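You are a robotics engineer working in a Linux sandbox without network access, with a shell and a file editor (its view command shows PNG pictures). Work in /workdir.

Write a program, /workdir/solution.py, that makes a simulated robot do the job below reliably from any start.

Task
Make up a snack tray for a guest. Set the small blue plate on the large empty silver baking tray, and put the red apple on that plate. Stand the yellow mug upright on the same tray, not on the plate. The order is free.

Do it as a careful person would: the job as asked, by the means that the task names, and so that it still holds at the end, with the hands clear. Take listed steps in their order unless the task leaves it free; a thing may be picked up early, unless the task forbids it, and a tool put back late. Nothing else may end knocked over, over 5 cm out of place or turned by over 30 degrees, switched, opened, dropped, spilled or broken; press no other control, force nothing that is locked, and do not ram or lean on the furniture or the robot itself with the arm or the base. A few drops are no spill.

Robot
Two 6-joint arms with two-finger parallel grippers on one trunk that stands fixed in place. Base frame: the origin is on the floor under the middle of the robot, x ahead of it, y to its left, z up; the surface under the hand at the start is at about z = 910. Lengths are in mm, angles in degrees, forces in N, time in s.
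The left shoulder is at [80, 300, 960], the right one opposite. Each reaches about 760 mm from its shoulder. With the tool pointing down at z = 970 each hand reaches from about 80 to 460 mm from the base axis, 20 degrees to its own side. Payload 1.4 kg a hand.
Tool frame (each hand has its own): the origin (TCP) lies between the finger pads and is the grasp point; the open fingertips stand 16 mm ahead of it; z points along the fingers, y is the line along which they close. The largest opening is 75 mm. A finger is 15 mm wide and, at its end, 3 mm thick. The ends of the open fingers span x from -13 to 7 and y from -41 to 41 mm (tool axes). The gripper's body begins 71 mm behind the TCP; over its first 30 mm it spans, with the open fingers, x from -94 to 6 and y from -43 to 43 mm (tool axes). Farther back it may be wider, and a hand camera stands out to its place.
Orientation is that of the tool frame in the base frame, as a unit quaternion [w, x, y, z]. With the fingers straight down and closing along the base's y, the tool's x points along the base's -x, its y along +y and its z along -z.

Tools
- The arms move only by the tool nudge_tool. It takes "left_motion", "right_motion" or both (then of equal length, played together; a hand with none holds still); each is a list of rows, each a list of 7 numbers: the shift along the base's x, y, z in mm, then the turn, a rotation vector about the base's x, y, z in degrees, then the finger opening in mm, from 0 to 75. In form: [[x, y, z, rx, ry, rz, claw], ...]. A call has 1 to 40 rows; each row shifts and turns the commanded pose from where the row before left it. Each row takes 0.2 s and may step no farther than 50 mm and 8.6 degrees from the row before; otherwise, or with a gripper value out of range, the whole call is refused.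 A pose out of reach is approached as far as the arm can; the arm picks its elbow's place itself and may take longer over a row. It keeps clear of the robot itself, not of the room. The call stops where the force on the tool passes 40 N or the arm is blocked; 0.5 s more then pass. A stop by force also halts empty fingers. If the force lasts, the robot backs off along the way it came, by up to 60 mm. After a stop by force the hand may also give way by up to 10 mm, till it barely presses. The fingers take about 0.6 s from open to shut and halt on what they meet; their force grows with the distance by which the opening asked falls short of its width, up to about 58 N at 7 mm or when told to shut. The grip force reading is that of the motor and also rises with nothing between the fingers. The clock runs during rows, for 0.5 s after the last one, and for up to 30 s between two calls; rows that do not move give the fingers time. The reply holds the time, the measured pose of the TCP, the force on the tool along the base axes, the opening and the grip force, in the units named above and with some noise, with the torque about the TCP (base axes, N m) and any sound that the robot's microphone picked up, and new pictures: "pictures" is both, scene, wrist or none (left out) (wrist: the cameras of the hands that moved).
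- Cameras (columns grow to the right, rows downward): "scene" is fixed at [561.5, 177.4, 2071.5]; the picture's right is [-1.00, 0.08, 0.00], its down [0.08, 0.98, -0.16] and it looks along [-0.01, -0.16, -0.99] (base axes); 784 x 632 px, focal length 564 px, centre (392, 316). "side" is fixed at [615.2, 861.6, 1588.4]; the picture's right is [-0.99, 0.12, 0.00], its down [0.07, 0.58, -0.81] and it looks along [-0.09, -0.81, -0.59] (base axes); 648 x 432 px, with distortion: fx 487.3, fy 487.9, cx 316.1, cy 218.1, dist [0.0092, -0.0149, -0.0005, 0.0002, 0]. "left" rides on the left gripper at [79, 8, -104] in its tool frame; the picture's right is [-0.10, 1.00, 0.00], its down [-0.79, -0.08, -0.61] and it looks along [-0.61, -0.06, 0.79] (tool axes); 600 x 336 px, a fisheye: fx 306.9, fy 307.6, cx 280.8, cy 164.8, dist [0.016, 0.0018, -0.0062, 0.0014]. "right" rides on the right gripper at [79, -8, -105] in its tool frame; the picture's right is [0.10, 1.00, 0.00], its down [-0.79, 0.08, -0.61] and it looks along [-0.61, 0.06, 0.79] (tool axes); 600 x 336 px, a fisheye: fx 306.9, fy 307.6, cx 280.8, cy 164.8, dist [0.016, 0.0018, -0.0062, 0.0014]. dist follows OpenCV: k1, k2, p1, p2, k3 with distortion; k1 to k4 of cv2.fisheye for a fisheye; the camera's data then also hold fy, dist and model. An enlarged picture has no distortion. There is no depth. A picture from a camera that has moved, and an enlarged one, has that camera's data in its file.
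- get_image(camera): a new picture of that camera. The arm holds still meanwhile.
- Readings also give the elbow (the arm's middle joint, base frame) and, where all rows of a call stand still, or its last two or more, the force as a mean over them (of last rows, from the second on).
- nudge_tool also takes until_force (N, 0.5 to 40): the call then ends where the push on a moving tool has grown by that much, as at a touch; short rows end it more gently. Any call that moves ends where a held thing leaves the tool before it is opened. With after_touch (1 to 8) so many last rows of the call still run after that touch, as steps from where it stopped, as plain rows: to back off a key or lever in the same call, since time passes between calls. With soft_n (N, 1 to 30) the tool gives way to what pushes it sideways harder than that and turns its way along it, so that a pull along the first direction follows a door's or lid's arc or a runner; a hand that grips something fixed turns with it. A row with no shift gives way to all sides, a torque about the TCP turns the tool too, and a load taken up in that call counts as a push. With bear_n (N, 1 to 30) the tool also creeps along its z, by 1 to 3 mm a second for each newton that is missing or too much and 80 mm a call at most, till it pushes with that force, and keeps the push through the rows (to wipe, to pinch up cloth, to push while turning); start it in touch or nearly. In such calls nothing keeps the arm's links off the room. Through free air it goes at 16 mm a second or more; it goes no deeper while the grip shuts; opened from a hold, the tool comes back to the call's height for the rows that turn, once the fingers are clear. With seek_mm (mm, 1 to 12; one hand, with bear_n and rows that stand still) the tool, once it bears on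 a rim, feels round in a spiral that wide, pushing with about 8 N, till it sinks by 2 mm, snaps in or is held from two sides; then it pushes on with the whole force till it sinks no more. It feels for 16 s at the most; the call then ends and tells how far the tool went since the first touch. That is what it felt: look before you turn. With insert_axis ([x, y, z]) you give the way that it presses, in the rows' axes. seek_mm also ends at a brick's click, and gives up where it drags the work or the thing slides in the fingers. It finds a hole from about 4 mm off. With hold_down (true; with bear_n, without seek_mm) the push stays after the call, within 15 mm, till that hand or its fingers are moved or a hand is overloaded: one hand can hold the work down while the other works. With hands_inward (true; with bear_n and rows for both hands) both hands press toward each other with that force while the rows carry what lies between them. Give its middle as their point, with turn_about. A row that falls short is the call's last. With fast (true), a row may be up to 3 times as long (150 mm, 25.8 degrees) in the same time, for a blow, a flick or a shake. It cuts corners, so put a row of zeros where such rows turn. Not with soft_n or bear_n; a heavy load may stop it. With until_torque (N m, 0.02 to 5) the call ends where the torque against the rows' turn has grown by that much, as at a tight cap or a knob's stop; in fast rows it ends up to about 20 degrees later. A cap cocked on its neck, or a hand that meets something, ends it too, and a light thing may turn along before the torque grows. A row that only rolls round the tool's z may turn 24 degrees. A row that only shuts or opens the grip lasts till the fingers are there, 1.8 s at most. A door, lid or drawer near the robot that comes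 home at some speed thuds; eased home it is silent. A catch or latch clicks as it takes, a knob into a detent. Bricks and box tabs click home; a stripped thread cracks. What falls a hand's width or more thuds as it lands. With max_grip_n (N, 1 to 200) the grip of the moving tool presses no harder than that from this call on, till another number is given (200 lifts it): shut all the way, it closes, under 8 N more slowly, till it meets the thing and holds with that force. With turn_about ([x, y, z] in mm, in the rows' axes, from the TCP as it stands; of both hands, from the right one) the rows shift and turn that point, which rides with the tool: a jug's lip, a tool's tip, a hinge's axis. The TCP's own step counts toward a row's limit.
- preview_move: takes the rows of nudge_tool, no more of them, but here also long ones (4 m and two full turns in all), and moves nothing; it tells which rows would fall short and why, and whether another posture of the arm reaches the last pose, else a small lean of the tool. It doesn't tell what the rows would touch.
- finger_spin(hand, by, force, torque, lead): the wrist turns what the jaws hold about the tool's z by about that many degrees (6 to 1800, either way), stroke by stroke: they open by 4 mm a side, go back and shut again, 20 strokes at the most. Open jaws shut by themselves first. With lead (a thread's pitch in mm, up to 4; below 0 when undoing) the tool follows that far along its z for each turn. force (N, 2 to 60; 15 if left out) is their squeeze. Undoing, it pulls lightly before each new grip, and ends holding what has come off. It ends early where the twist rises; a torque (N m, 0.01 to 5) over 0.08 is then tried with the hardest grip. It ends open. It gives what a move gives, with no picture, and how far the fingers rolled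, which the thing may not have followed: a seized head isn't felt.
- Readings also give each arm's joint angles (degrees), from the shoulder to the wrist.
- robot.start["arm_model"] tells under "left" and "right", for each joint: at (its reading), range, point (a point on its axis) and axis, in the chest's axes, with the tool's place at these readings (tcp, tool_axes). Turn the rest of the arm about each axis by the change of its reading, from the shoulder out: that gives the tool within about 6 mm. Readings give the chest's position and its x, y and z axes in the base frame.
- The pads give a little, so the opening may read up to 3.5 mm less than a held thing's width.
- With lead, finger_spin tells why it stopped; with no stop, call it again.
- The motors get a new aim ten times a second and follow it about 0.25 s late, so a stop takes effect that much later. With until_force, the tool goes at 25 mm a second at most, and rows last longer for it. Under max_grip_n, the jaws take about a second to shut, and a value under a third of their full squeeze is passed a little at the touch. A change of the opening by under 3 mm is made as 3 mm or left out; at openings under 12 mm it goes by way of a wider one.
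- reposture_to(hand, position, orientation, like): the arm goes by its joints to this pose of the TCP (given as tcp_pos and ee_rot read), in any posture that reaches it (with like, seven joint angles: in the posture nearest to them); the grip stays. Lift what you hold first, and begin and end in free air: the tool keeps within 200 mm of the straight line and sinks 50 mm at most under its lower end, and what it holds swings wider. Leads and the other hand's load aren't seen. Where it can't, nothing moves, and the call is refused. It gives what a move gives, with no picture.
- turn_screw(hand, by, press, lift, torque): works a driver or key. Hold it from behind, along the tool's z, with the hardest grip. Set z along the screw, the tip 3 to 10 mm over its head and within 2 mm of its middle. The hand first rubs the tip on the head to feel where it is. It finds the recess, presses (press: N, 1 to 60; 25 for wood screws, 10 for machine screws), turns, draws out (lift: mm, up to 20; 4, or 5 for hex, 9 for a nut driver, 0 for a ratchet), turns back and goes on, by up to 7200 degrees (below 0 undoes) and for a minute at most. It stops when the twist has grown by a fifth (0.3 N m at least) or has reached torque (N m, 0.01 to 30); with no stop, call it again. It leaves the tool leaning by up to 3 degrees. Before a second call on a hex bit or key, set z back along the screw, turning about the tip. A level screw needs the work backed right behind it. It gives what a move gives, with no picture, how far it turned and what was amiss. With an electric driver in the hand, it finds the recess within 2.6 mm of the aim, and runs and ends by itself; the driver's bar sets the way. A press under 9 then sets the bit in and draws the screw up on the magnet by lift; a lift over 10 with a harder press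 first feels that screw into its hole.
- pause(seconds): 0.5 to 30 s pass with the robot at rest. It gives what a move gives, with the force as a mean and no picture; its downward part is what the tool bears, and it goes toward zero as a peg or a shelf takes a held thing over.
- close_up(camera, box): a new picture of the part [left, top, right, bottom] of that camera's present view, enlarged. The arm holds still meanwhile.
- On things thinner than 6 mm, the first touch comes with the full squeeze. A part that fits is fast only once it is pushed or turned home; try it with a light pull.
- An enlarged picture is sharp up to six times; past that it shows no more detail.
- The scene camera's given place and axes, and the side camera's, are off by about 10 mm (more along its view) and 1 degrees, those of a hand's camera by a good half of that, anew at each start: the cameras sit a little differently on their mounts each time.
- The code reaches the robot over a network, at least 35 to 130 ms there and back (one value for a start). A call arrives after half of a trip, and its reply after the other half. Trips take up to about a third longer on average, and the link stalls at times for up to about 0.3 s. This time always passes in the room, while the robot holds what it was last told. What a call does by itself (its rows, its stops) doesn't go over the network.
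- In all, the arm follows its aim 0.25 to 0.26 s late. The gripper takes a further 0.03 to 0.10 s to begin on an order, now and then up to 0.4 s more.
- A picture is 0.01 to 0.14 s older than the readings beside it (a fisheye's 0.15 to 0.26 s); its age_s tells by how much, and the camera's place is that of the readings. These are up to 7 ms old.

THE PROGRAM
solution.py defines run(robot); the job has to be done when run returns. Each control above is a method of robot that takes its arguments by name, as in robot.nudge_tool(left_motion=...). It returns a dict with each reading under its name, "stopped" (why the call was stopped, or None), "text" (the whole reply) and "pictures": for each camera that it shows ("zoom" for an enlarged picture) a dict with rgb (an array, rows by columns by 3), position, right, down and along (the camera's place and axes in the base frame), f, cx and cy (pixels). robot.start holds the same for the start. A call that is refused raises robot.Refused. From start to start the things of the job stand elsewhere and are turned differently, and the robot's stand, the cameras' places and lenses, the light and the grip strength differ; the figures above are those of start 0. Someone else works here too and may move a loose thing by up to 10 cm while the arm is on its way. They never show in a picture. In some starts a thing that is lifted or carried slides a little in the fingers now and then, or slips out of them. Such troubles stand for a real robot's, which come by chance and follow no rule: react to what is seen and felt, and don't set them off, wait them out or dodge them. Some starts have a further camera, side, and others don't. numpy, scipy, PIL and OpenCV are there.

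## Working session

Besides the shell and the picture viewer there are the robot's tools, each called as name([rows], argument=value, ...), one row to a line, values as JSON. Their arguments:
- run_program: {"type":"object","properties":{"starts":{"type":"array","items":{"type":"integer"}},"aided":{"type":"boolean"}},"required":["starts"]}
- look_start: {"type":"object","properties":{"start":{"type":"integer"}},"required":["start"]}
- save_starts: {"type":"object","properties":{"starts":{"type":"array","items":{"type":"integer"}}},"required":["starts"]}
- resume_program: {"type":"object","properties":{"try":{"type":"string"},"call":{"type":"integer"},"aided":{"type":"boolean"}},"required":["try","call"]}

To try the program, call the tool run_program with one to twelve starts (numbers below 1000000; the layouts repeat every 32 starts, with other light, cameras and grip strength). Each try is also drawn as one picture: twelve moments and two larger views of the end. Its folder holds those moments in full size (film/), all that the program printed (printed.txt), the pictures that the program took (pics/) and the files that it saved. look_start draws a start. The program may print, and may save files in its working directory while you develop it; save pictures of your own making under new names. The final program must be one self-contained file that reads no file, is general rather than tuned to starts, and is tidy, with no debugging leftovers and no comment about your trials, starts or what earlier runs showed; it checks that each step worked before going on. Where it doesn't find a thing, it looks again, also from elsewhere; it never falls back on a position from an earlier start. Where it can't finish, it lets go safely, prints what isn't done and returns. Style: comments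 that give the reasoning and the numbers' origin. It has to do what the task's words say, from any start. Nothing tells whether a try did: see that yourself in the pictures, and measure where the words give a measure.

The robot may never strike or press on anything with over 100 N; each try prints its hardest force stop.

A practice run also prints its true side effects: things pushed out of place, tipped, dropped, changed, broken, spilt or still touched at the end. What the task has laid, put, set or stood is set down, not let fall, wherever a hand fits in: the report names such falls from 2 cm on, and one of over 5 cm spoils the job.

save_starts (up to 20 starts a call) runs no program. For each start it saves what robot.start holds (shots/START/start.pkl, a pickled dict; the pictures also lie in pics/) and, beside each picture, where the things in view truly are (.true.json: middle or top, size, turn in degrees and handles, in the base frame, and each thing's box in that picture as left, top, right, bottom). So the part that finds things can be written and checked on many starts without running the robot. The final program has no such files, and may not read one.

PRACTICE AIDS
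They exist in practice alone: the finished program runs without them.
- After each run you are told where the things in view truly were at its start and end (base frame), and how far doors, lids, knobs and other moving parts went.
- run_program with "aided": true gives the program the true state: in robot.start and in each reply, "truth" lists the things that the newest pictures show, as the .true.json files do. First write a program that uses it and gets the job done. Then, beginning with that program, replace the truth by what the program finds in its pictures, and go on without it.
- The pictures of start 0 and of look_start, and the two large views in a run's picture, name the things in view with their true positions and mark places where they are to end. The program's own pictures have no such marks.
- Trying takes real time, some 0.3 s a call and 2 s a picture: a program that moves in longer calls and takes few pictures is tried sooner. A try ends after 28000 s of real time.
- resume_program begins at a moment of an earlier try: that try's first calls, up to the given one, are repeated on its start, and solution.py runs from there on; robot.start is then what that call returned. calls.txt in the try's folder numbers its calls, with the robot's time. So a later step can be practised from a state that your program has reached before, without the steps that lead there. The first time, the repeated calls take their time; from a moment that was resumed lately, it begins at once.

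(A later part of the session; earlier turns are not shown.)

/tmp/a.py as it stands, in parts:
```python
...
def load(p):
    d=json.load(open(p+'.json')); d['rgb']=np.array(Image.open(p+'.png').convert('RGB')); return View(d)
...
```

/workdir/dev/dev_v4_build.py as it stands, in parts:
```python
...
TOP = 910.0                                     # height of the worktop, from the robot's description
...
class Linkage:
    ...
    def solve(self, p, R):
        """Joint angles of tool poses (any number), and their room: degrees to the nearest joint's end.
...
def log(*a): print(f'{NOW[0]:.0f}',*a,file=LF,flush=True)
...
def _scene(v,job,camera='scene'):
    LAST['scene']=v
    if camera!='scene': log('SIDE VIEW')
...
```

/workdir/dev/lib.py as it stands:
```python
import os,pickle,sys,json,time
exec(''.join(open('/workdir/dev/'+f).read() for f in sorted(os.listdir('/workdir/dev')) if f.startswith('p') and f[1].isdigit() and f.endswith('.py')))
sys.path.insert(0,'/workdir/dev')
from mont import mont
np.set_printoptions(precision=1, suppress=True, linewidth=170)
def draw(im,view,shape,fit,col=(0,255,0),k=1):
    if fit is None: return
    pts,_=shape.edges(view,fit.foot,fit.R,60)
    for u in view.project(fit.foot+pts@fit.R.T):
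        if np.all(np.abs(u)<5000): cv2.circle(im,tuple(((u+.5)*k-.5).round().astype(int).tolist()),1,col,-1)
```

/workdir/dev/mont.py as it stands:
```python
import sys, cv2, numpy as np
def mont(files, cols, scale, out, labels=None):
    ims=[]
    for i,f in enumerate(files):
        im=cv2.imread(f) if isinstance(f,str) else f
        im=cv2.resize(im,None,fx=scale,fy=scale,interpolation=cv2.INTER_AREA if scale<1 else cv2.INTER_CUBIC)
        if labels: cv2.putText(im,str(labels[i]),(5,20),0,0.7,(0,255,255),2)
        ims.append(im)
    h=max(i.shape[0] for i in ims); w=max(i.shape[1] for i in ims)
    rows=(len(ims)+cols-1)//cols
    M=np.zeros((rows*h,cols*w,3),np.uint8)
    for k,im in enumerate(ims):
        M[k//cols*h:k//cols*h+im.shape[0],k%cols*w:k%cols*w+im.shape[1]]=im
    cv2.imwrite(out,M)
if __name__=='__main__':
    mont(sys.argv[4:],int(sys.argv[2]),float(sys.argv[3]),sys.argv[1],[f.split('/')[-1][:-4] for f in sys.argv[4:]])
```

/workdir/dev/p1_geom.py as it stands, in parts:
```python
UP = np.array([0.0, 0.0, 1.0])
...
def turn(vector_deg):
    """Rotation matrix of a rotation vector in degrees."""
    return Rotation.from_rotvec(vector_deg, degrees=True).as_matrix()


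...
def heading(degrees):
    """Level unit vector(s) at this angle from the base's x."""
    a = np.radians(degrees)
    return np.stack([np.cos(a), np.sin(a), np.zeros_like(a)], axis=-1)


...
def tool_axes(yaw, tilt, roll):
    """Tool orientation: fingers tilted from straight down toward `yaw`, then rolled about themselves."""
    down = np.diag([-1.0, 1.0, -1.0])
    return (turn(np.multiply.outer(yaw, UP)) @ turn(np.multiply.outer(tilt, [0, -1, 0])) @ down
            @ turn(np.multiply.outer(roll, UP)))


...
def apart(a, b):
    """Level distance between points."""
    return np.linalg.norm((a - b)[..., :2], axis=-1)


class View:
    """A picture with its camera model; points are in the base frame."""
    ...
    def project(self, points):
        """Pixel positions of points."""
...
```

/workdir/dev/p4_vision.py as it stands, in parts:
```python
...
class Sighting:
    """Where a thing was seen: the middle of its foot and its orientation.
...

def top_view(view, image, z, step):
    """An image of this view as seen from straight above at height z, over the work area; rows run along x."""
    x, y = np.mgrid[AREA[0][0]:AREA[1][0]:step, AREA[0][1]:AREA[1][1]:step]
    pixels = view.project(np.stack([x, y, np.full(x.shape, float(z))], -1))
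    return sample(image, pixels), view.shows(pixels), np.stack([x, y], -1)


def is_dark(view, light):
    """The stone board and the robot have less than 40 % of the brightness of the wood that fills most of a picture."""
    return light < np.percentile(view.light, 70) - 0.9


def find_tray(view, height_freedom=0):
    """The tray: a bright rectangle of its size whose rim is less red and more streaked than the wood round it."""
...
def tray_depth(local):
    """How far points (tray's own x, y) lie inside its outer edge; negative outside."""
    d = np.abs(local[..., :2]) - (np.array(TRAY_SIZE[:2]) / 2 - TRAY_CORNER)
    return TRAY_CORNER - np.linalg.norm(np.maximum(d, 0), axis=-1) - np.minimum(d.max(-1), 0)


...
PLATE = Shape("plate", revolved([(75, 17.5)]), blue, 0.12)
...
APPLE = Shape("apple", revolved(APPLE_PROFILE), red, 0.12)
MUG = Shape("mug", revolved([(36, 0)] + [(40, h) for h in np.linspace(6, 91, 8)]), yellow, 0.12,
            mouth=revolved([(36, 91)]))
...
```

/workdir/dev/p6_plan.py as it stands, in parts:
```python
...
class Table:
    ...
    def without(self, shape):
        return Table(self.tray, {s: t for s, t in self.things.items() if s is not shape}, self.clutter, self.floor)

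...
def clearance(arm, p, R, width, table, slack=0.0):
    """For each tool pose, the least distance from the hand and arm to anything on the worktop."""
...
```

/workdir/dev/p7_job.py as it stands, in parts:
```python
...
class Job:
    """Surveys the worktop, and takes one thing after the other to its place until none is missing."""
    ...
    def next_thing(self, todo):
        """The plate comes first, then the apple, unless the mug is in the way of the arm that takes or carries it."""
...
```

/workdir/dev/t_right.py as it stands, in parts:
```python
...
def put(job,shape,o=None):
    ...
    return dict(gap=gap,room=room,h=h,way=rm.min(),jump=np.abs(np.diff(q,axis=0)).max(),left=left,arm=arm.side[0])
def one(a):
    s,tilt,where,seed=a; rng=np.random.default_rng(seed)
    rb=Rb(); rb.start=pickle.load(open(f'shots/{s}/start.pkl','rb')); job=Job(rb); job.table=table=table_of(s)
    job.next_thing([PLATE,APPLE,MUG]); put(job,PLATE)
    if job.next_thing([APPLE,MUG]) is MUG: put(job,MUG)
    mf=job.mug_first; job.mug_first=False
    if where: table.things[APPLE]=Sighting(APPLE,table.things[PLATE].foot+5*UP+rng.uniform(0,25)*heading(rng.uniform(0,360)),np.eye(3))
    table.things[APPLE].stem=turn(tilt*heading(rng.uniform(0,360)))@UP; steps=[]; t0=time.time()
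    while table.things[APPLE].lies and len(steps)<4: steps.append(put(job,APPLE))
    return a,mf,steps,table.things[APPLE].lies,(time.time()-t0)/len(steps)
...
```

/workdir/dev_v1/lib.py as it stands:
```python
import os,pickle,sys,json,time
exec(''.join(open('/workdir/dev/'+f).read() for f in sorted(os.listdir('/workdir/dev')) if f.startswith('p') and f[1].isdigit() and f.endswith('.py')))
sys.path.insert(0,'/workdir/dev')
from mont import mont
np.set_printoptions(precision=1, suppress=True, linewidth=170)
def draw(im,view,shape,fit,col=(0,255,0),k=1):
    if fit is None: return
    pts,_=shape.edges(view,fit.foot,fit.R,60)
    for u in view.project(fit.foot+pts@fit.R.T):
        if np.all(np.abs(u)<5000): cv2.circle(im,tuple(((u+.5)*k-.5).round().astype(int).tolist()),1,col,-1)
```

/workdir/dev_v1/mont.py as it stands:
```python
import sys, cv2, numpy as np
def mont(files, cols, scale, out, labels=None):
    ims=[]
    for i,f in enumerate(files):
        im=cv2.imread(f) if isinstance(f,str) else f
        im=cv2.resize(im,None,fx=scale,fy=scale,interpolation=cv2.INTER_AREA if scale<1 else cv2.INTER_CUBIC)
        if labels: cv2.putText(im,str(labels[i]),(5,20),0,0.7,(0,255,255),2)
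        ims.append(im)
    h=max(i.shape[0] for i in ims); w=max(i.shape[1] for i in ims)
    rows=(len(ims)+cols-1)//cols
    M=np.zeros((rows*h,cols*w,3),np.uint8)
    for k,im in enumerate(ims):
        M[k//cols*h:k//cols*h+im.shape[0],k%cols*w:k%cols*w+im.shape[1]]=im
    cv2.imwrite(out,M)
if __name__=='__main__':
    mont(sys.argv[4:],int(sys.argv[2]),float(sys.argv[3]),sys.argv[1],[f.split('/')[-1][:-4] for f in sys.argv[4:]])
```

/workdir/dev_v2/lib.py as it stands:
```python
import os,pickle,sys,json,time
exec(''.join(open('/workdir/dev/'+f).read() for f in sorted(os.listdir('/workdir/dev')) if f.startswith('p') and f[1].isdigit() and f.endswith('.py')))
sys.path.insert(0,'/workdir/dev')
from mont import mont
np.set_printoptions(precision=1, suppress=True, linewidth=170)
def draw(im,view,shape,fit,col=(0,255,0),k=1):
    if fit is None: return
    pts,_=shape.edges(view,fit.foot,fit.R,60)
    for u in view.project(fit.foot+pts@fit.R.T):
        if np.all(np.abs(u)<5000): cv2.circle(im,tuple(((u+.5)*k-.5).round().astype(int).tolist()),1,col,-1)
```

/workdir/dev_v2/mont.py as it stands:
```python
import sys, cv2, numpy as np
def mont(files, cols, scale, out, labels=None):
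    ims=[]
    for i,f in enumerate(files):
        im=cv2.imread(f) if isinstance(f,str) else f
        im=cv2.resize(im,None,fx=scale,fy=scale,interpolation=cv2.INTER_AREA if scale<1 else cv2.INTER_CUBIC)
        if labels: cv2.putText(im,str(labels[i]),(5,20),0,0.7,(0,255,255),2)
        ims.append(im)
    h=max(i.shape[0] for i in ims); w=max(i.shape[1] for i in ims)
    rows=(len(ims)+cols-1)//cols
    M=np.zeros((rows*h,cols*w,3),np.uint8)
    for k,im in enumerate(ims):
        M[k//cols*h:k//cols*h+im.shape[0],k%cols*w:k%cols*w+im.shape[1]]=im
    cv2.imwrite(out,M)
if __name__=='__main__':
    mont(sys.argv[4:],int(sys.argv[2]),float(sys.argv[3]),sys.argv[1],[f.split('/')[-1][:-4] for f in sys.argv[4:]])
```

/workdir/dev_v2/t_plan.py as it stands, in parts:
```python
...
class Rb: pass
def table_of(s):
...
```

```bash
cd /workdir && cat > /tmp/r1.py <<'EOF'
exec(open('dev/t_right.py').read().split('\ndef one(a)')[0])
for s in (6,20,4,26,9):
    rb=Rb(); rb.start=pickle.load(open(f'shots/{s}/start.pkl','rb')); job=Job(rb); job.table=table=table_of(s)
    job.next_thing([PLATE,APPLE,MUG]); put(job,PLATE)
    if job.next_thing([APPLE,MUG]) is MUG: put(job,MUG)
    others=table.without(APPLE); middle=table.things[PLATE].foot+5*UP+33*UP
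    print(s,'mug first',job.mug_first,[round(apart(middle,a.linkage.foot)) for a in job.arms])
    for bank in (-24,-16,-8,0,8,16,24):
        row=''
        for arm in job.arms:
          for tilt in range(-54,61,6):
            sw=np.arange(-180,180,10.); R=turn(sw[:,None]*UP)@turn([bank,0,0])@tool_axes(0,tilt,0); p=middle+R@[4,0,0]
            ok=(arm.linkage.solve(p,R)[1]>6)&(clearance(arm,p,R,75,others)>6)&(clearance(arm,p-50*R[...,2],R,75,others)>10)
            row+='.123456789abcdefghijklmnopqrstuvwxyz'[ok.sum()]
          row+='  '
        print(f'{bank:3d}',row)
EOF
python3 /tmp/r1.py
```

```text
6 mug first False [587, 610]
-24 ....................  ....................  
-16 ....11..............  ...................6  
 -8 ...............3898.  ................477.  
  0 ................798.  ................378.  
  8 ...............2797.  ................379.  
 16 ...................5  ....................  
 24 ....................  ....................  
20 mug first False [612, 716]
-24 ....................  ....................  
-16 ....................  ....................  
 -8 ................376.  ....................  
  0 ................176.  ....................  
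  8 ................376.  ....................  
 16 ...................5  ....................  
 24 ....................  ....................  
4 mug first True [579, 656]
-24 ....................  ....................  
-16 ....1...............  ....................  
 -8 ...............3564.  ....................  
  0 ...............4561.  ....................  
  8 ...............5632.  ....................  
 16 ....................  ....................  
 24 ....................  ....................  
26 mug first True [585, 712]
-24 ....................  ....................  
-16 ....11..............  ....................  
 -8 ...............2563.  ....................  
  0 ...............1661.  ....................  
  8 ...............3552.  ....................  
 16 ....................  ....................  
 24 ....................  ....................  
9 mug first False [498, 676]
-24 ....................  ....................  
-16 ....4445567.........  ...................5  
 -8 ..23333333149cefef4.  ....................  
  0 .224322.....4ceeef5.  ....................  
  8 ..2433333314acefef5.  ....................  
 16 ....4445557........3  ....................  
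 24 ....................  ....................  
```

```bash
cd /workdir; for d in runs/034_start393 runs/034_start457 runs/034_start489 runs/035_start432; do echo == $d; awk '/PLAN .* apple/{f=1} f{print}' $d/log.txt | grep -v "locate apple\|offset\|bearings" | cut -c1-190 | awk '/recovered/{print;exit} {print}'; done
```

```text
== runs/034_start393
89 PLAN left apple mug_first False cost 3.29 4.0 tilt 67.0 yaw -13 y [0.4 0.7 0.5]
96    move 20 to [697.8 275.6 999.5] tilt 67.0 err [0.1 3.7 5.8] zmax 1108.0
98 PLAN left apple mug_first False cost 4.08 4.78 tilt 67.0 yaw -14 y [0.4 0.7 0.5]
108    settle [748.  259.6 981.7] err [ 0.5  0.  -4.5] [0.2 0.3 0.1] sag [-0.1 -0.6 -0.2  0.  -0.  -0. ]
110    settle [767.7 254.8 973.1] err [ 0.7 -1.1  3.4] [ 0.  -0.4  0.1] sag [ 0.   0.4 -0.1  0.4 -0.1  0.1]
110    apple in tool [ 6.1 -2.  10.9]
112    grip 0.0 62.1 28.7 [767.8 254.3 973. ]
122    TEXT ['stopped in row 23 (left hand): the held thing left the tool; the commanded pose is now the measured one']
122 TROUBLE the left arm stopped: stopped in row 23 (left hand): the held thing left the tool; the commanded pose is now the measured one
122 recover at [ 668.2  217.  1018.6] 5.1 T[753. 247. 941.] tilt87 yaw139
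123    grip 75.0 75.0 0.0 [ 668.2  217.3 1018.6]
128    move 15 to [ 222.6  393.8 1064.3] tilt 34.0 err [2.  2.7 3.1] zmax 1084.0
128 recovered T[753. 247. 941.] tilt87 yaw139
== runs/034_start457
93 PLAN left apple mug_first False cost 2.84 3.34 tilt 64.0 yaw -14 y [0.4 0.8 0.4]
101    move 19 to [ 693.   274.9 1004. ] tilt 64.0 err [ 2.   0.2 -7.5] zmax 1112.0
103 PLAN left apple mug_first False cost 3.98 4.93 tilt 70.0 yaw -14 y [0.4 0.7 0.6]
114    settle [746.5 259.7 980.8] err [-0.3 -0.9 -5.2] [-0.1  0.4 -0.2] sag [-0.  -0.5 -0.4  0.   0.2 -0. ]
116    apple in tool [ 4.3 -0.7 11.5]
117    grip 0.0 62.1 29.7 [766.3 254.3 975.6]
124    move 11 to [ 656.9  209.6 1016. ] tilt 63.0 err [ 0.8  0.6 -7.4] zmax 1016.0
128    move 10 to [ 539.8  163.  1020. ] tilt 59.0 err [-0.  -0.8  2.3] zmax 1020.0
132   LOWER to [542.7 162.3 988. ] tilt 58.0 yaw -23
137      down [1000.8, 995.0, 990.0, 987.4, 986.8, 986.5]
138    grip 75.0 75.0 0.4 [548.1 159.6 987.3]
144    move 16 to [ 222.7  393.9 1064.3] tilt 33.0 err [-0.3  0.9  0.5] zmax 1070.0
144 v19 SURVEY tray [518.   86.8 910. ] 85 m0.96 | plate [543.7 156.2 914. ] m0.87 | mug [527.1 431.4 910. ] m0.65 h20 | apple [552.2 153.6 919. ] m1.00 clutter 141
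144 PLAN left mug mug_first False cost 0.22 0.23 tilt 34.0 yaw 16 y [-0.3  1.   0. ]
150    move 12 to [ 509.3  387.4 1114.5] tilt 34.0 err [ 0.2 -0.3 -1.9] zmax 1152.0
152  v20 locate mug [556.5 444.9 927.1] d [ 30.8  13.5 -10.4] up [-5.5 -2.3] m0.86 v0.82 tool [ 30.7  42.  148. ] w39.8 T[536.2 435.5 956. ] tilt0 yaw21
152 PLAN left mug mug_first False cost 0.31 0.37 tilt 34.0 yaw 6 y [-0.1  1.   0. ]
156  v21 locate mug [552.4 445.5 926.1] d [-4.1  0.5 -1.1] up [-6.  -1.8] m0.87 v0.82 tool [ 39.1  40.6 103.8] w39.8 T[536.2 435.5 956. ] tilt0 yaw21
158  v22 locate mug [549.9 444.8 925.5] d [-2.5 -0.6 -0.6] up [-5.7 -2. ] m0.83 v0.81 tool [30.7 36.9 71.6] w39.8 T[536.2 435.5 956. ] tilt0 yaw21
164    grip 0.0 6.1 51.3 [540.8 402.6 999. ]
168  v23 locate mug [545.1 440.9 946.8] d [-1.7  1.5  4.1] up [-3.8 -2.5] m0.81 v0.68 tool [13.9 37.3 27.2] w6.1 T[535.1 433.8 978. ] tilt1 yaw20
171    move 11 to [ 521.   302.1 1046.4] tilt 37.0 err [ 0.8 -1.2  1.9] zmax 1046.0
172  v24 locate mug [531.2 339.6 972.8] d [-0.1  0.5  0.1] up [-3.3 -2. ] m0.80 v0.68 tool [14.1 37.5 27. ] w6.1 T[ 521.4  337.3 1004. ] tilt2 yaw12
175    TEXT ['stopped in row 9 (left hand): the held thing left the tool; the commanded pose is now the measured one']
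175 TROUBLE the left arm stopped: stopped in row 9 (left hand): the held thing left the tool; the commanded pose is now the measured one
175 recover at [ 508.2  203.7 1062.4] 0.0 T[513.1 260.8 967. ] tilt31 yaw20
176    grip 40.0 40.0 0.1 [ 508.2  203.9 1062.4]
181    move 14 to [ 222.7  393.9 1064.3] tilt 33.0 err [-2.2 -0.8  4.3] zmax 1141.0
181 recovered T[513.1 260.8 967. ] tilt31 yaw20
== runs/034_start489
72 PLAN left apple mug_first False cost 3.34 4.01 tilt 67.0 yaw -13 y [0.4 0.7 0.5]
72 PLAN right apple mug_first False cost 1424.57 1426.49 tilt 76.0 yaw 48 y [-0.6  0.3 -0.7]
81    move 19 to [698.7 276.9 999.5] tilt 67.0 err [0.9 0.8 1.4] zmax 1107.0
83 PLAN left apple mug_first False cost 3.75 4.4 tilt 67.0 yaw -14 y [0.4 0.7 0.5]
96    apple in tool [ 2.6 -1.4 10.3]
98    grip 0.0 62.3 29.6 [769.7 254.5 973.2]
107    move 11 to [ 656.1  220.3 1012.9] tilt 63.0 err [-4.6 -0.  -3.5] zmax 1013.0
111    move 10 to [ 536.7  189.7 1016.9] tilt 62.0 err [3.7 0.9 5.5] zmax 1017.0
114   LOWER to [539.7 192.5 984.9] tilt 62.0 yaw -55
122      down [997.8, 991.7, 984.6, 979.9, 976.5, 976.1, 975.2]
123    grip 75.0 75.0 0.0 [544.  189.8 976.3]
130    move 22 to [ 222.6  393.9 1064.4] tilt 33.0 err [-1.2 -2.4  0.9] zmax 1083.0
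130 v15 SURVEY tray [531.9  86.3 910. ] 85 m0.99 | plate [550.6 174.4 914. ] m0.98 | mug [538.8 429.4 910. ] m0.98 h20 | apple [558.  169.4 919. ] m1.00 clutter 130
130 PLAN left mug mug_first False cost 0.22 0.22 tilt 34.0 yaw 17 y [-0.3  1.   0. ]
136    move 12 to [ 509.6  395.1 1113.7] tilt 34.0 err [ 2.1  3.6 -2.6] zmax 1153.0
138  v16 locate mug [551.1 445.  926.8] d [25.8  5.5 -9.9] up [-3.7 -2.5] m0.95 v0.79 tool [ 38.5  31.6 142. ] w40.1 T[536.2 435.5 956. ] tilt0 yaw21
138 PLAN left mug mug_first False cost 0.23 0.26 tilt 34.0 yaw 26 y [-0.4  0.9  0. ]
142  v17 locate mug [550.7 449.6 925. ] d [-0.3  4.6 -1.7] up [-4.7 -2.5] m0.86 v0.82 tool [ 35.9 -33.4 108.3] w40.1 T[536.2 435.5 956. ] tilt0 yaw21
145  v18 locate mug [548.9 448.  924. ] d [-1.8 -1.6 -1.1] up [-4.9 -2.8] m0.84 v0.80 tool [ 30.5 -38.5  70.4] w40.1 T[536.2 435.5 956. ] tilt0 yaw21
149    grip 0.0 7.6 51.2 [ 521.2  475.8 1001.9]
154  v19 locate mug [547.5 448.7 947.1] d [-1.7  0.3  0.7] up [-3.6 -2.7] m0.77 v0.66 tool [ 15.  -37.2  29.4] w7.6 T[538.7 438.4 977. ] tilt1 yaw25
156    TEXT ['stopped in row 5 (left hand): the held thing left the tool; the commanded pose is now the measured one']
156 TROUBLE the left arm stopped: stopped in row 5 (left hand): the held thing left the tool; the commanded pose is now the measured one
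156 recover at [ 526.7  474.1 1068.5] 0.0 T[518.8 462.7 956. ] tilt0 yaw17
157    grip 40.0 40.0 0.0 [ 526.8  473.9 1068.6]
162    move 13 to [ 222.6  393.9 1064.4] tilt 33.0 err [-0.6 -0.7  6.6] zmax 1150.0
162 recovered T[518.8 462.7 956. ] tilt0 yaw17
== runs/035_start432
86 PLAN left apple mug_first False cost 1.9 2.8 tilt 61.0 yaw -24 y [0.5 0.7 0.4]
95    move 20 to [ 664.4  169.  1005.6] tilt 60.0 err [ 1.   3.4 -8.8] zmax 1111.0
97 PLAN left apple mug_first False cost 1.75 2.63 tilt 61.0 yaw -24 y [0.6 0.7 0.4]
109    apple in tool [0.9 0.3 7.3]
110    grip 0.0 66.3 28.9 [722.4 140.8 961. ]
118    TEXT ['stopped in row 12 (left hand): the held thing left the tool; the commanded pose is now the measured one']
118 TROUBLE the left arm stopped: stopped in row 12 (left hand): the held thing left the tool; the commanded pose is now the measured one
118 recover at [ 677.1   45.4 1008.6] 21.8 
119    grip 75.0 74.6 0.1 [ 677.4   45.8 1010.4]
126    move 20 to [ 222.4  393.8 1064.4] tilt 35.0 err [0.6 0.6 3.2] zmax 1106.0
126 recovered 
```

```bash
cd /workdir && python3 - <<'EOF'
import glob,re
# every apple grasp in the logged tries: width, place in the tool, outcome; and every loss of the other things
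rows=[]
for d in sorted(glob.glob('runs/0[123]*_start*')):
    n=int(d[5:8])
    if n<19 or n in (21,26,27,39): continue
    try: L=open(d+'/log.txt').read().split('\n')
    except: continue
    cur=None; tool=None; g=None
    for l in L:
        if ' PLAN ' in l: cur=l.split()[3]; tilt=re.search(r'tilt (\S+)',l).group(1)
        if 'apple in tool' in l: tool=l.split('tool')[1].strip()
        if 'grip 0.0' in l: g=(cur,l.split()[3],int(l.split()[0]))
        if g and ('TROUBLE' in l or 'LOWER' in l):
            rows.append((g[0],d[5:],int(d.split('start')[1])%32,g[1],tool,tilt,'ok' if 'LOWER' in l else f'LOST after {int(l.split()[0])-g[2]}s '+l.split('TROUBLE')[1][:40])); g=None
for s in ('plate','mug','apple'):
    r=[x for x in rows if x[0]==s]; print(s,len(r),'lost',sum(x[-1]!='ok' for x in r))
    for x in r:
        if x[-1]!='ok' or (s=='apple' and x[4] and float(x[4].strip('[]').split()[2])>3): print('   ',*x[1:])
EOF
```

```text
plate 71 lost 1
    029_start417 1 3.4 None 60.0 LOST after 7s  the right arm stopped: stopped in row 1
mug 71 lost 2
    034_start457 9 6.1 [ 4.3 -0.7 11.5] 34.0 LOST after 11s  the left arm stopped: stopped in row 9 
    034_start489 9 7.6 [ 2.6 -1.4 10.3] 34.0 LOST after 7s  the left arm stopped: stopped in row 5 
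apple 79 lost 11
    028_start297 9 63.7 [ 5.6 -1.  13.8] 61.0 LOST after 3s  the apple had to be drawn nearer
    028_start297 9 64.4 [ 4. -0. 13.] 55.0 LOST after 3s  the apple had to be drawn nearer
    028_start297 9 64.4 [1.1 0.9 6.5] 52.0 ok
    028_start304 16 63.4 [ 4.4 -1.6 13. ] 64.0 LOST after 3s  the apple had to be drawn nearer
    028_start304 16 63.4 [ 5.  -1.1  5.9] 55.0 ok
    028_start329 9 59.8 [-4.   4.4 16.8] 64.0 LOST after 3s  the apple had to be drawn nearer
    028_start329 9 63.4 [ 3.2  0.6 12.6] 64.0 LOST after 3s  the apple had to be drawn nearer
    028_start329 9 65.8 [-3.9  1.2  4. ] 58.0 ok
    028_start336 16 62.6 [ 4.9 -1.2 12.4] 64.0 LOST after 3s  the apple had to be drawn nearer
    028_start336 16 64.1 [-0.1 -0.4  5.6] 55.0 ok
    029_start416 0 62.4 [2.5 0.3 6.3] 52.0 ok
    029_start417 1 63.1 [-1.   0.2  5.5] 52.0 ok
    029_start418 2 64.8 [ 2.3 -1.2  8. ] 55.0 ok
    029_start419 3 63.6 [0.4 0.7 5.2] 52.0 ok
    029_start420 4 64.0 [ 2.9 -0.2  5.8] 52.0 ok
    029_start421 5 65.0 [ 2.5 -0.4  5.8] 52.0 ok
    029_start422 6 65.0 [0.5 0.5 7.1] 52.0 ok
    029_start423 7 62.6 [1.2 0.3 7.2] 34.0 ok
    029_start424 8 63.3 [-1.1  0.8  4.9] 52.0 LOST after 5s  the left arm stopped: stopped in row 1 
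    029_start424 8 65.1 [-1.1  0.1  5.3] 52.0 ok
    029_start425 9 0.0 [ 1.5  2.2 17.7] 64.0 LOST after 0s  the apple was missed
    029_start425 9 62.2 [ 0.5  1.5 11.4] 70.0 LOST after 7s  the left arm stopped: stopped in row 11
    029_start425 9 63.3 [-0.2 -0.8 10.8] 55.0 ok
    029_start426 10 63.2 [ 1.5 -0.7  6.4] 52.0 ok
    029_start427 11 64.4 [0.4 0.8 5.1] 52.0 ok
    034_start368 16 66.3 [ 0.5 -0.3  7.7] 61.0 ok
    034_start376 24 65.3 [ 0.8 -0.6  5.5] 58.0 ok
    034_start393 9 62.1 [ 6.1 -2.  10.9] 67.0 LOST after 10s  the left arm stopped: stopped in row 23
    034_start393 9 65.7 [ 4.5 -1.3 11.2] 64.0 ok
    034_start457 9 62.1 [ 4.3 -0.7 11.5] 70.0 ok
    034_start489 9 62.3 [ 2.6 -1.4 10.3] 67.0 ok
    034_start521 9 61.9 [ 6.2 -3.5 12. ] 67.0 ok
    034_start553 9 62.7 [0.3 1.2 9.3] 70.0 ok
    035_start428 12 65.5 [-1.1  0.1  4. ] 49.0 ok
    035_start429 13 64.0 [ 1.3 -0.3  4.8] 52.0 ok
    035_start430 14 62.1 [ 0.3 -0.2  4. ] 46.0 ok
    035_start431 15 64.2 [-0.4 -0.8  4.3] 43.0 ok
    035_start432 16 66.3 [0.9 0.3 7.3] 61.0 LOST after 8s  the left arm stopped: stopped in row 12
    035_start432 16 65.7 [0.  0.2 6.9] 61.0 ok
    035_start433 17 63.4 [1.9 0.6 5.2] 49.0 ok
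    035_start434 18 63.5 [-0.3 -0.4  3.7] 46.0 ok
    035_start435 19 62.5 [0.3 0.  3.6] 46.0 ok
    035_start436 20 62.6 [-2.1 -0.4  3.7] 49.0 ok
    035_start437 21 64.7 [-1.3 -0.2  5.3] 46.0 ok
    035_start438 22 63.0 [0.1 1.2 3.5] 43.0 ok
    035_start439 23 65.2 [0.7 0.1 5.7] 37.0 ok
```

```bash
cd /workdir; cat > /tmp/v.py <<'EOF'
exec(open('dev/lib.py').read())
ims=[]
for s in (0,9,16,22,27,13):
    d=pickle.load(open(f'shots/{s}/start.pkl','rb')); v=View(d['pictures']['scene']); im=v.rgb[...,::-1].copy()
    for y in (300,-300):
        for r,c in ((300,(0,255,0)),(450,(0,0,255))):
            for u in v.project(np.array([80,y,910])+r*heading(np.arange(-90,91,3.))): cv2.circle(im,tuple(u.round().astype(int).tolist()),1,c,-1)
    u=v.project(np.array([550,0,910.])).astype(int); ims.append(cv2.copyMakeBorder(im,200,200,200,200,0)[u[1]+200-200:u[1]+200+130,u[0]+200-330:u[0]+200+330])
cv2.imwrite('view/a.png',np.vstack([np.hstack(ims[k:k+2]) for k in (0,2,4)]))
EOF
python3 /tmp/v.py
```

```text
(no output)
```

View /workdir/view/a.png

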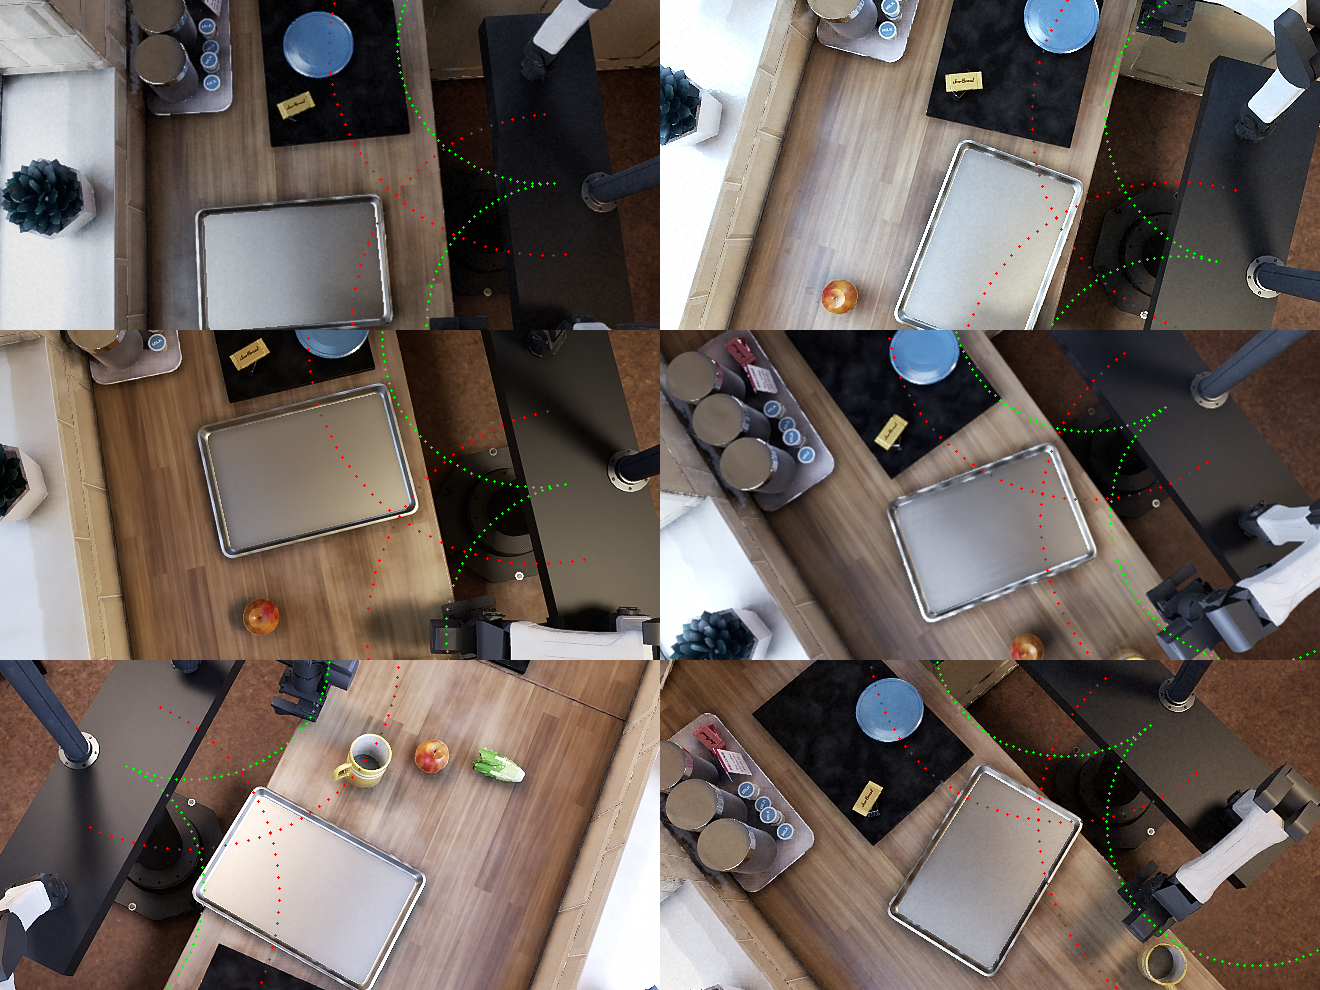

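```bash
cd /workdir; python3 - <<'EOF'
def sub(path,old,new):
    s=open(path).read(); assert s.count(old)==1,(path,old,s.count(old)); open(path,'w').write(s.replace(old,new))
sub('dev/p4_vision.py','''def top_view(view, image, z, step):''','''def bare_places(view, tray, apple):
    """Places on the worktop, and how far the bare wood runs on to all sides of each; the apple counts as gone."""
    step = 6.0
    light, shown, xy = top_view(view, cv2.medianBlur(view.light, 5), TOP, step)
    redness = top_view(view, cv2.medianBlur(view.red, 5), TOP, step)[0]
    places = np.dstack([xy, np.full(shown.shape, TOP)])
    depth = tray_depth((places - tray.foot) @ tray.R)
    beside = shown & (depth < -10) & (depth > -60) & ~is_dark(view, light)
    # Grain and soft shade stay within these bounds of the wood beside the tray; floor, board and things don't.
    wood = (np.abs(light - np.median(light[beside])) < 0.55) & (np.abs(redness - np.median(redness[beside])) < 0.13)
    wood = (wood | (apart(places, apple.foot) < 60)) & shown & (depth < 0)
    return places.reshape(-1, 3), step * ndimage.distance_transform_edt(np.pad(wood, 1))[1:-1, 1:-1].ravel()


def top_view(view, image, z, step):''')
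EOF
cat > /tmp/v.py <<'EOF'
exec(open('dev/lib.py').read())
import glob,re
ims=[];o=[]
ds=sorted(glob.glob('runs/029_*')+glob.glob('runs/035_*'))
for d in ds:
    # the last scene picture of the try: the job is done, the arms are parked
    for f in sorted(glob.glob(d+'/pics/*_scene.png'))[::-1]:
        if os.path.exists(f[:-4]+'.json'): break
    cam=json.load(open(f[:-4]+'.json')); cam['rgb']=cv2.imread(f)[...,::-1]
    v=View(cam); tray=find_tray(v,6); v.position[2]+=TOP-tray.foot[2]; tray=find_tray(v)
    places,room=bare_places(v,tray,Sighting(APPLE,tray.foot,np.eye(3)))
    far=apart(places,np.array([80,300,0.])); cost=far-1.2*np.minimum(room,110)+1000*(room<70); k=cost.argmin()
    o.append(f'{d[14:]} d{far[k]:.0f} r{room[k]:.0f} x{places[k,0]:.0f}')
    im=top_view(v,v.rgb[...,2],TOP,6.)[0],top_view(v,v.rgb[...,1],TOP,6.)[0],top_view(v,v.rgb[...,0],TOP,6.)[0]
    im=np.dstack(im).astype(np.uint8); r=room.reshape(im.shape[:2]); im[(r>0)&(r<7)]=(0,255,0); i,j=np.unravel_index(k,r.shape); im=im.copy(); cv2.circle(im,(int(j),int(i)),5,(0,0,255),1)
    ims.append(im[::-1,::-1])
print(' | '.join(o))
cv2.imwrite('view/a.png',np.vstack([np.hstack(ims[k:k+5]) for k in range(0,20,5)]))
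EOF
ls runs/035_start428/pics | head -5; python3 /tmp/v.py
```

```text
000_left.json
000_left.png
000_right.json
000_right.png
000_scene.json
416 d345 r96 x422 | 417 d372 r72 x434 | 418 d215 r70 x290 | 419 d222 r102 x302 | 420 d378 r108 x458 | 421 d380 r90 x458 | 422 d342 r108 x422 | 423 d402 r108 x482 | 424 d339 r108 x416 | 425 d247 r78 x326 | 426 d354 r72 x428 | 427 d308 r72 x368 | 428 d348 r108 x428 | 429 d372 r108 x452 | 430 d397 r111 x476 | 431 d346 r108 x422 | 432 d392 r108 x470 | 433 d393 r108 x470 | 434 d227 r84 x302 | 435 d228 r72 x266 | 436 d402 r108 x482 | 437 d312 r89 x392 | 438 d300 r108 x380 | 439 d408 r108 x488
```

View /workdir/view/a.png

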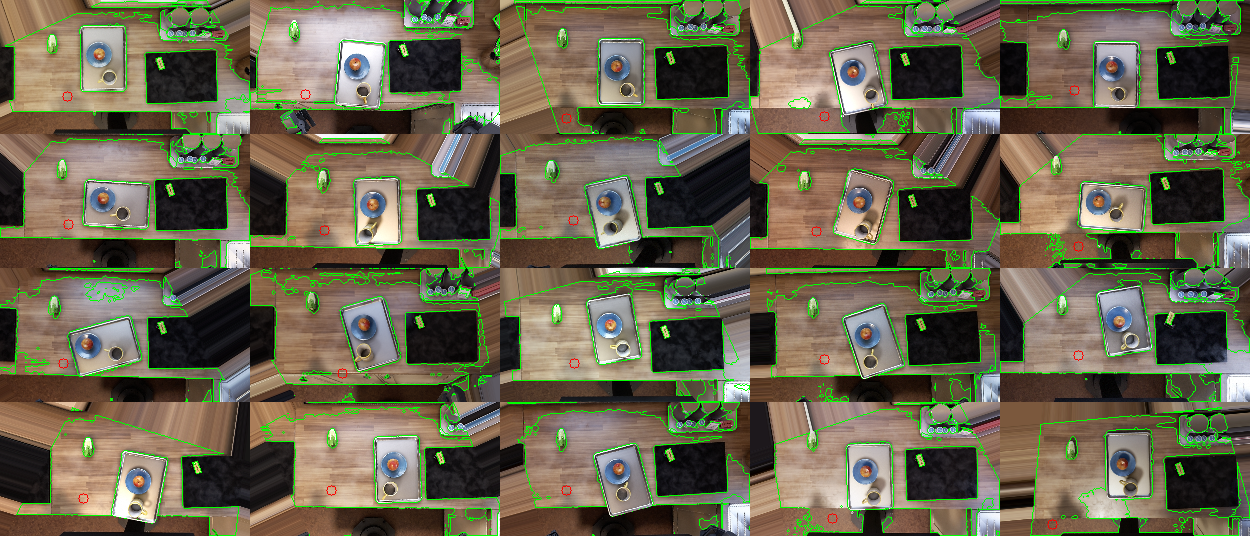

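```bash
cd /workdir && python3 - <<'EOF'
s=open('dev/p4_vision.py').read()
a=s.index('def bare_places'); b=s.index('def top_view')
open('dev/p4_vision.py','w').write(s[:a]+s[b:])
EOF
cat > /tmp/v.py <<'EOF'
exec(open('dev/t_plan.py').read().split('def one(')[0])
o=[]
for s in range(32):
    th={t['name']:t for t in json.load(open(f'shots/{s}/pics/000_scene.true.json'))['things']}
    t=table_of(s); g=th['granite worktop saver']; m=t.things[MUG].foot
    o.append(f"{s}: d{apart(m,np.array([80,300,0])):.0f} e{m[0]-(g['centre'][0]-min(g['size'][:2])/2):.0f} t{-t.depth(m):.0f} a{apart(m,t.things[APPLE].foot):.0f}")
print(g); print(' | '.join(o))
EOF
python3 /tmp/v.py
```

```text
{'name': 'granite worktop saver', 'centre': [580.0, -400.0, 917.0], 'size': [300.0, 420.0, 14.0], 'yaw': -178.0, 'tilt': 0, 'foot_top_z': [910.0, 924.0], 'box': [0, 184, 240, 394]}
0: d401 e86 t158 a111 | 1: d425 e50 t219 a179 | 2: d380 e28 t184 a261 | 3: d377 e15 t166 a209 | 4: d474 e122 t70 a146 | 5: d445 e93 t101 a124 | 6: d298 e-5 t129 a319 | 7: d465 e97 t217 a116 | 8: d415 e102 t157 a211 | 9: d476 e106 t145 a305 | 10: d392 e21 t122 a165 | 11: d428 e56 t286 a248 | 12: d431 e104 t252 a138 | 13: d369 e5 t273 a187 | 14: d480 e130 t157 a130 | 15: d345 e29 t123 a174 | 16: d366 e16 t303 a334 | 17: d466 e105 t241 a192 | 18: d471 e117 t193 a125 | 19: d308 e-10 t116 a196 | 20: d398 e9 t278 a191 | 21: d405 e92 t215 a251 | 22: d412 e106 t230 a212 | 23: d398 e43 t156 a144 | 24: d329 e-21 t110 a329 | 25: d447 e94 t118 a166 | 26: d384 e24 t158 a241 | 27: d463 e102 t135 a137 | 28: d406 e55 t168 a146 | 29: d456 e97 t236 a194 | 30: d363 e12 t79 a192 | 31: d420 e64 t221 a153
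```

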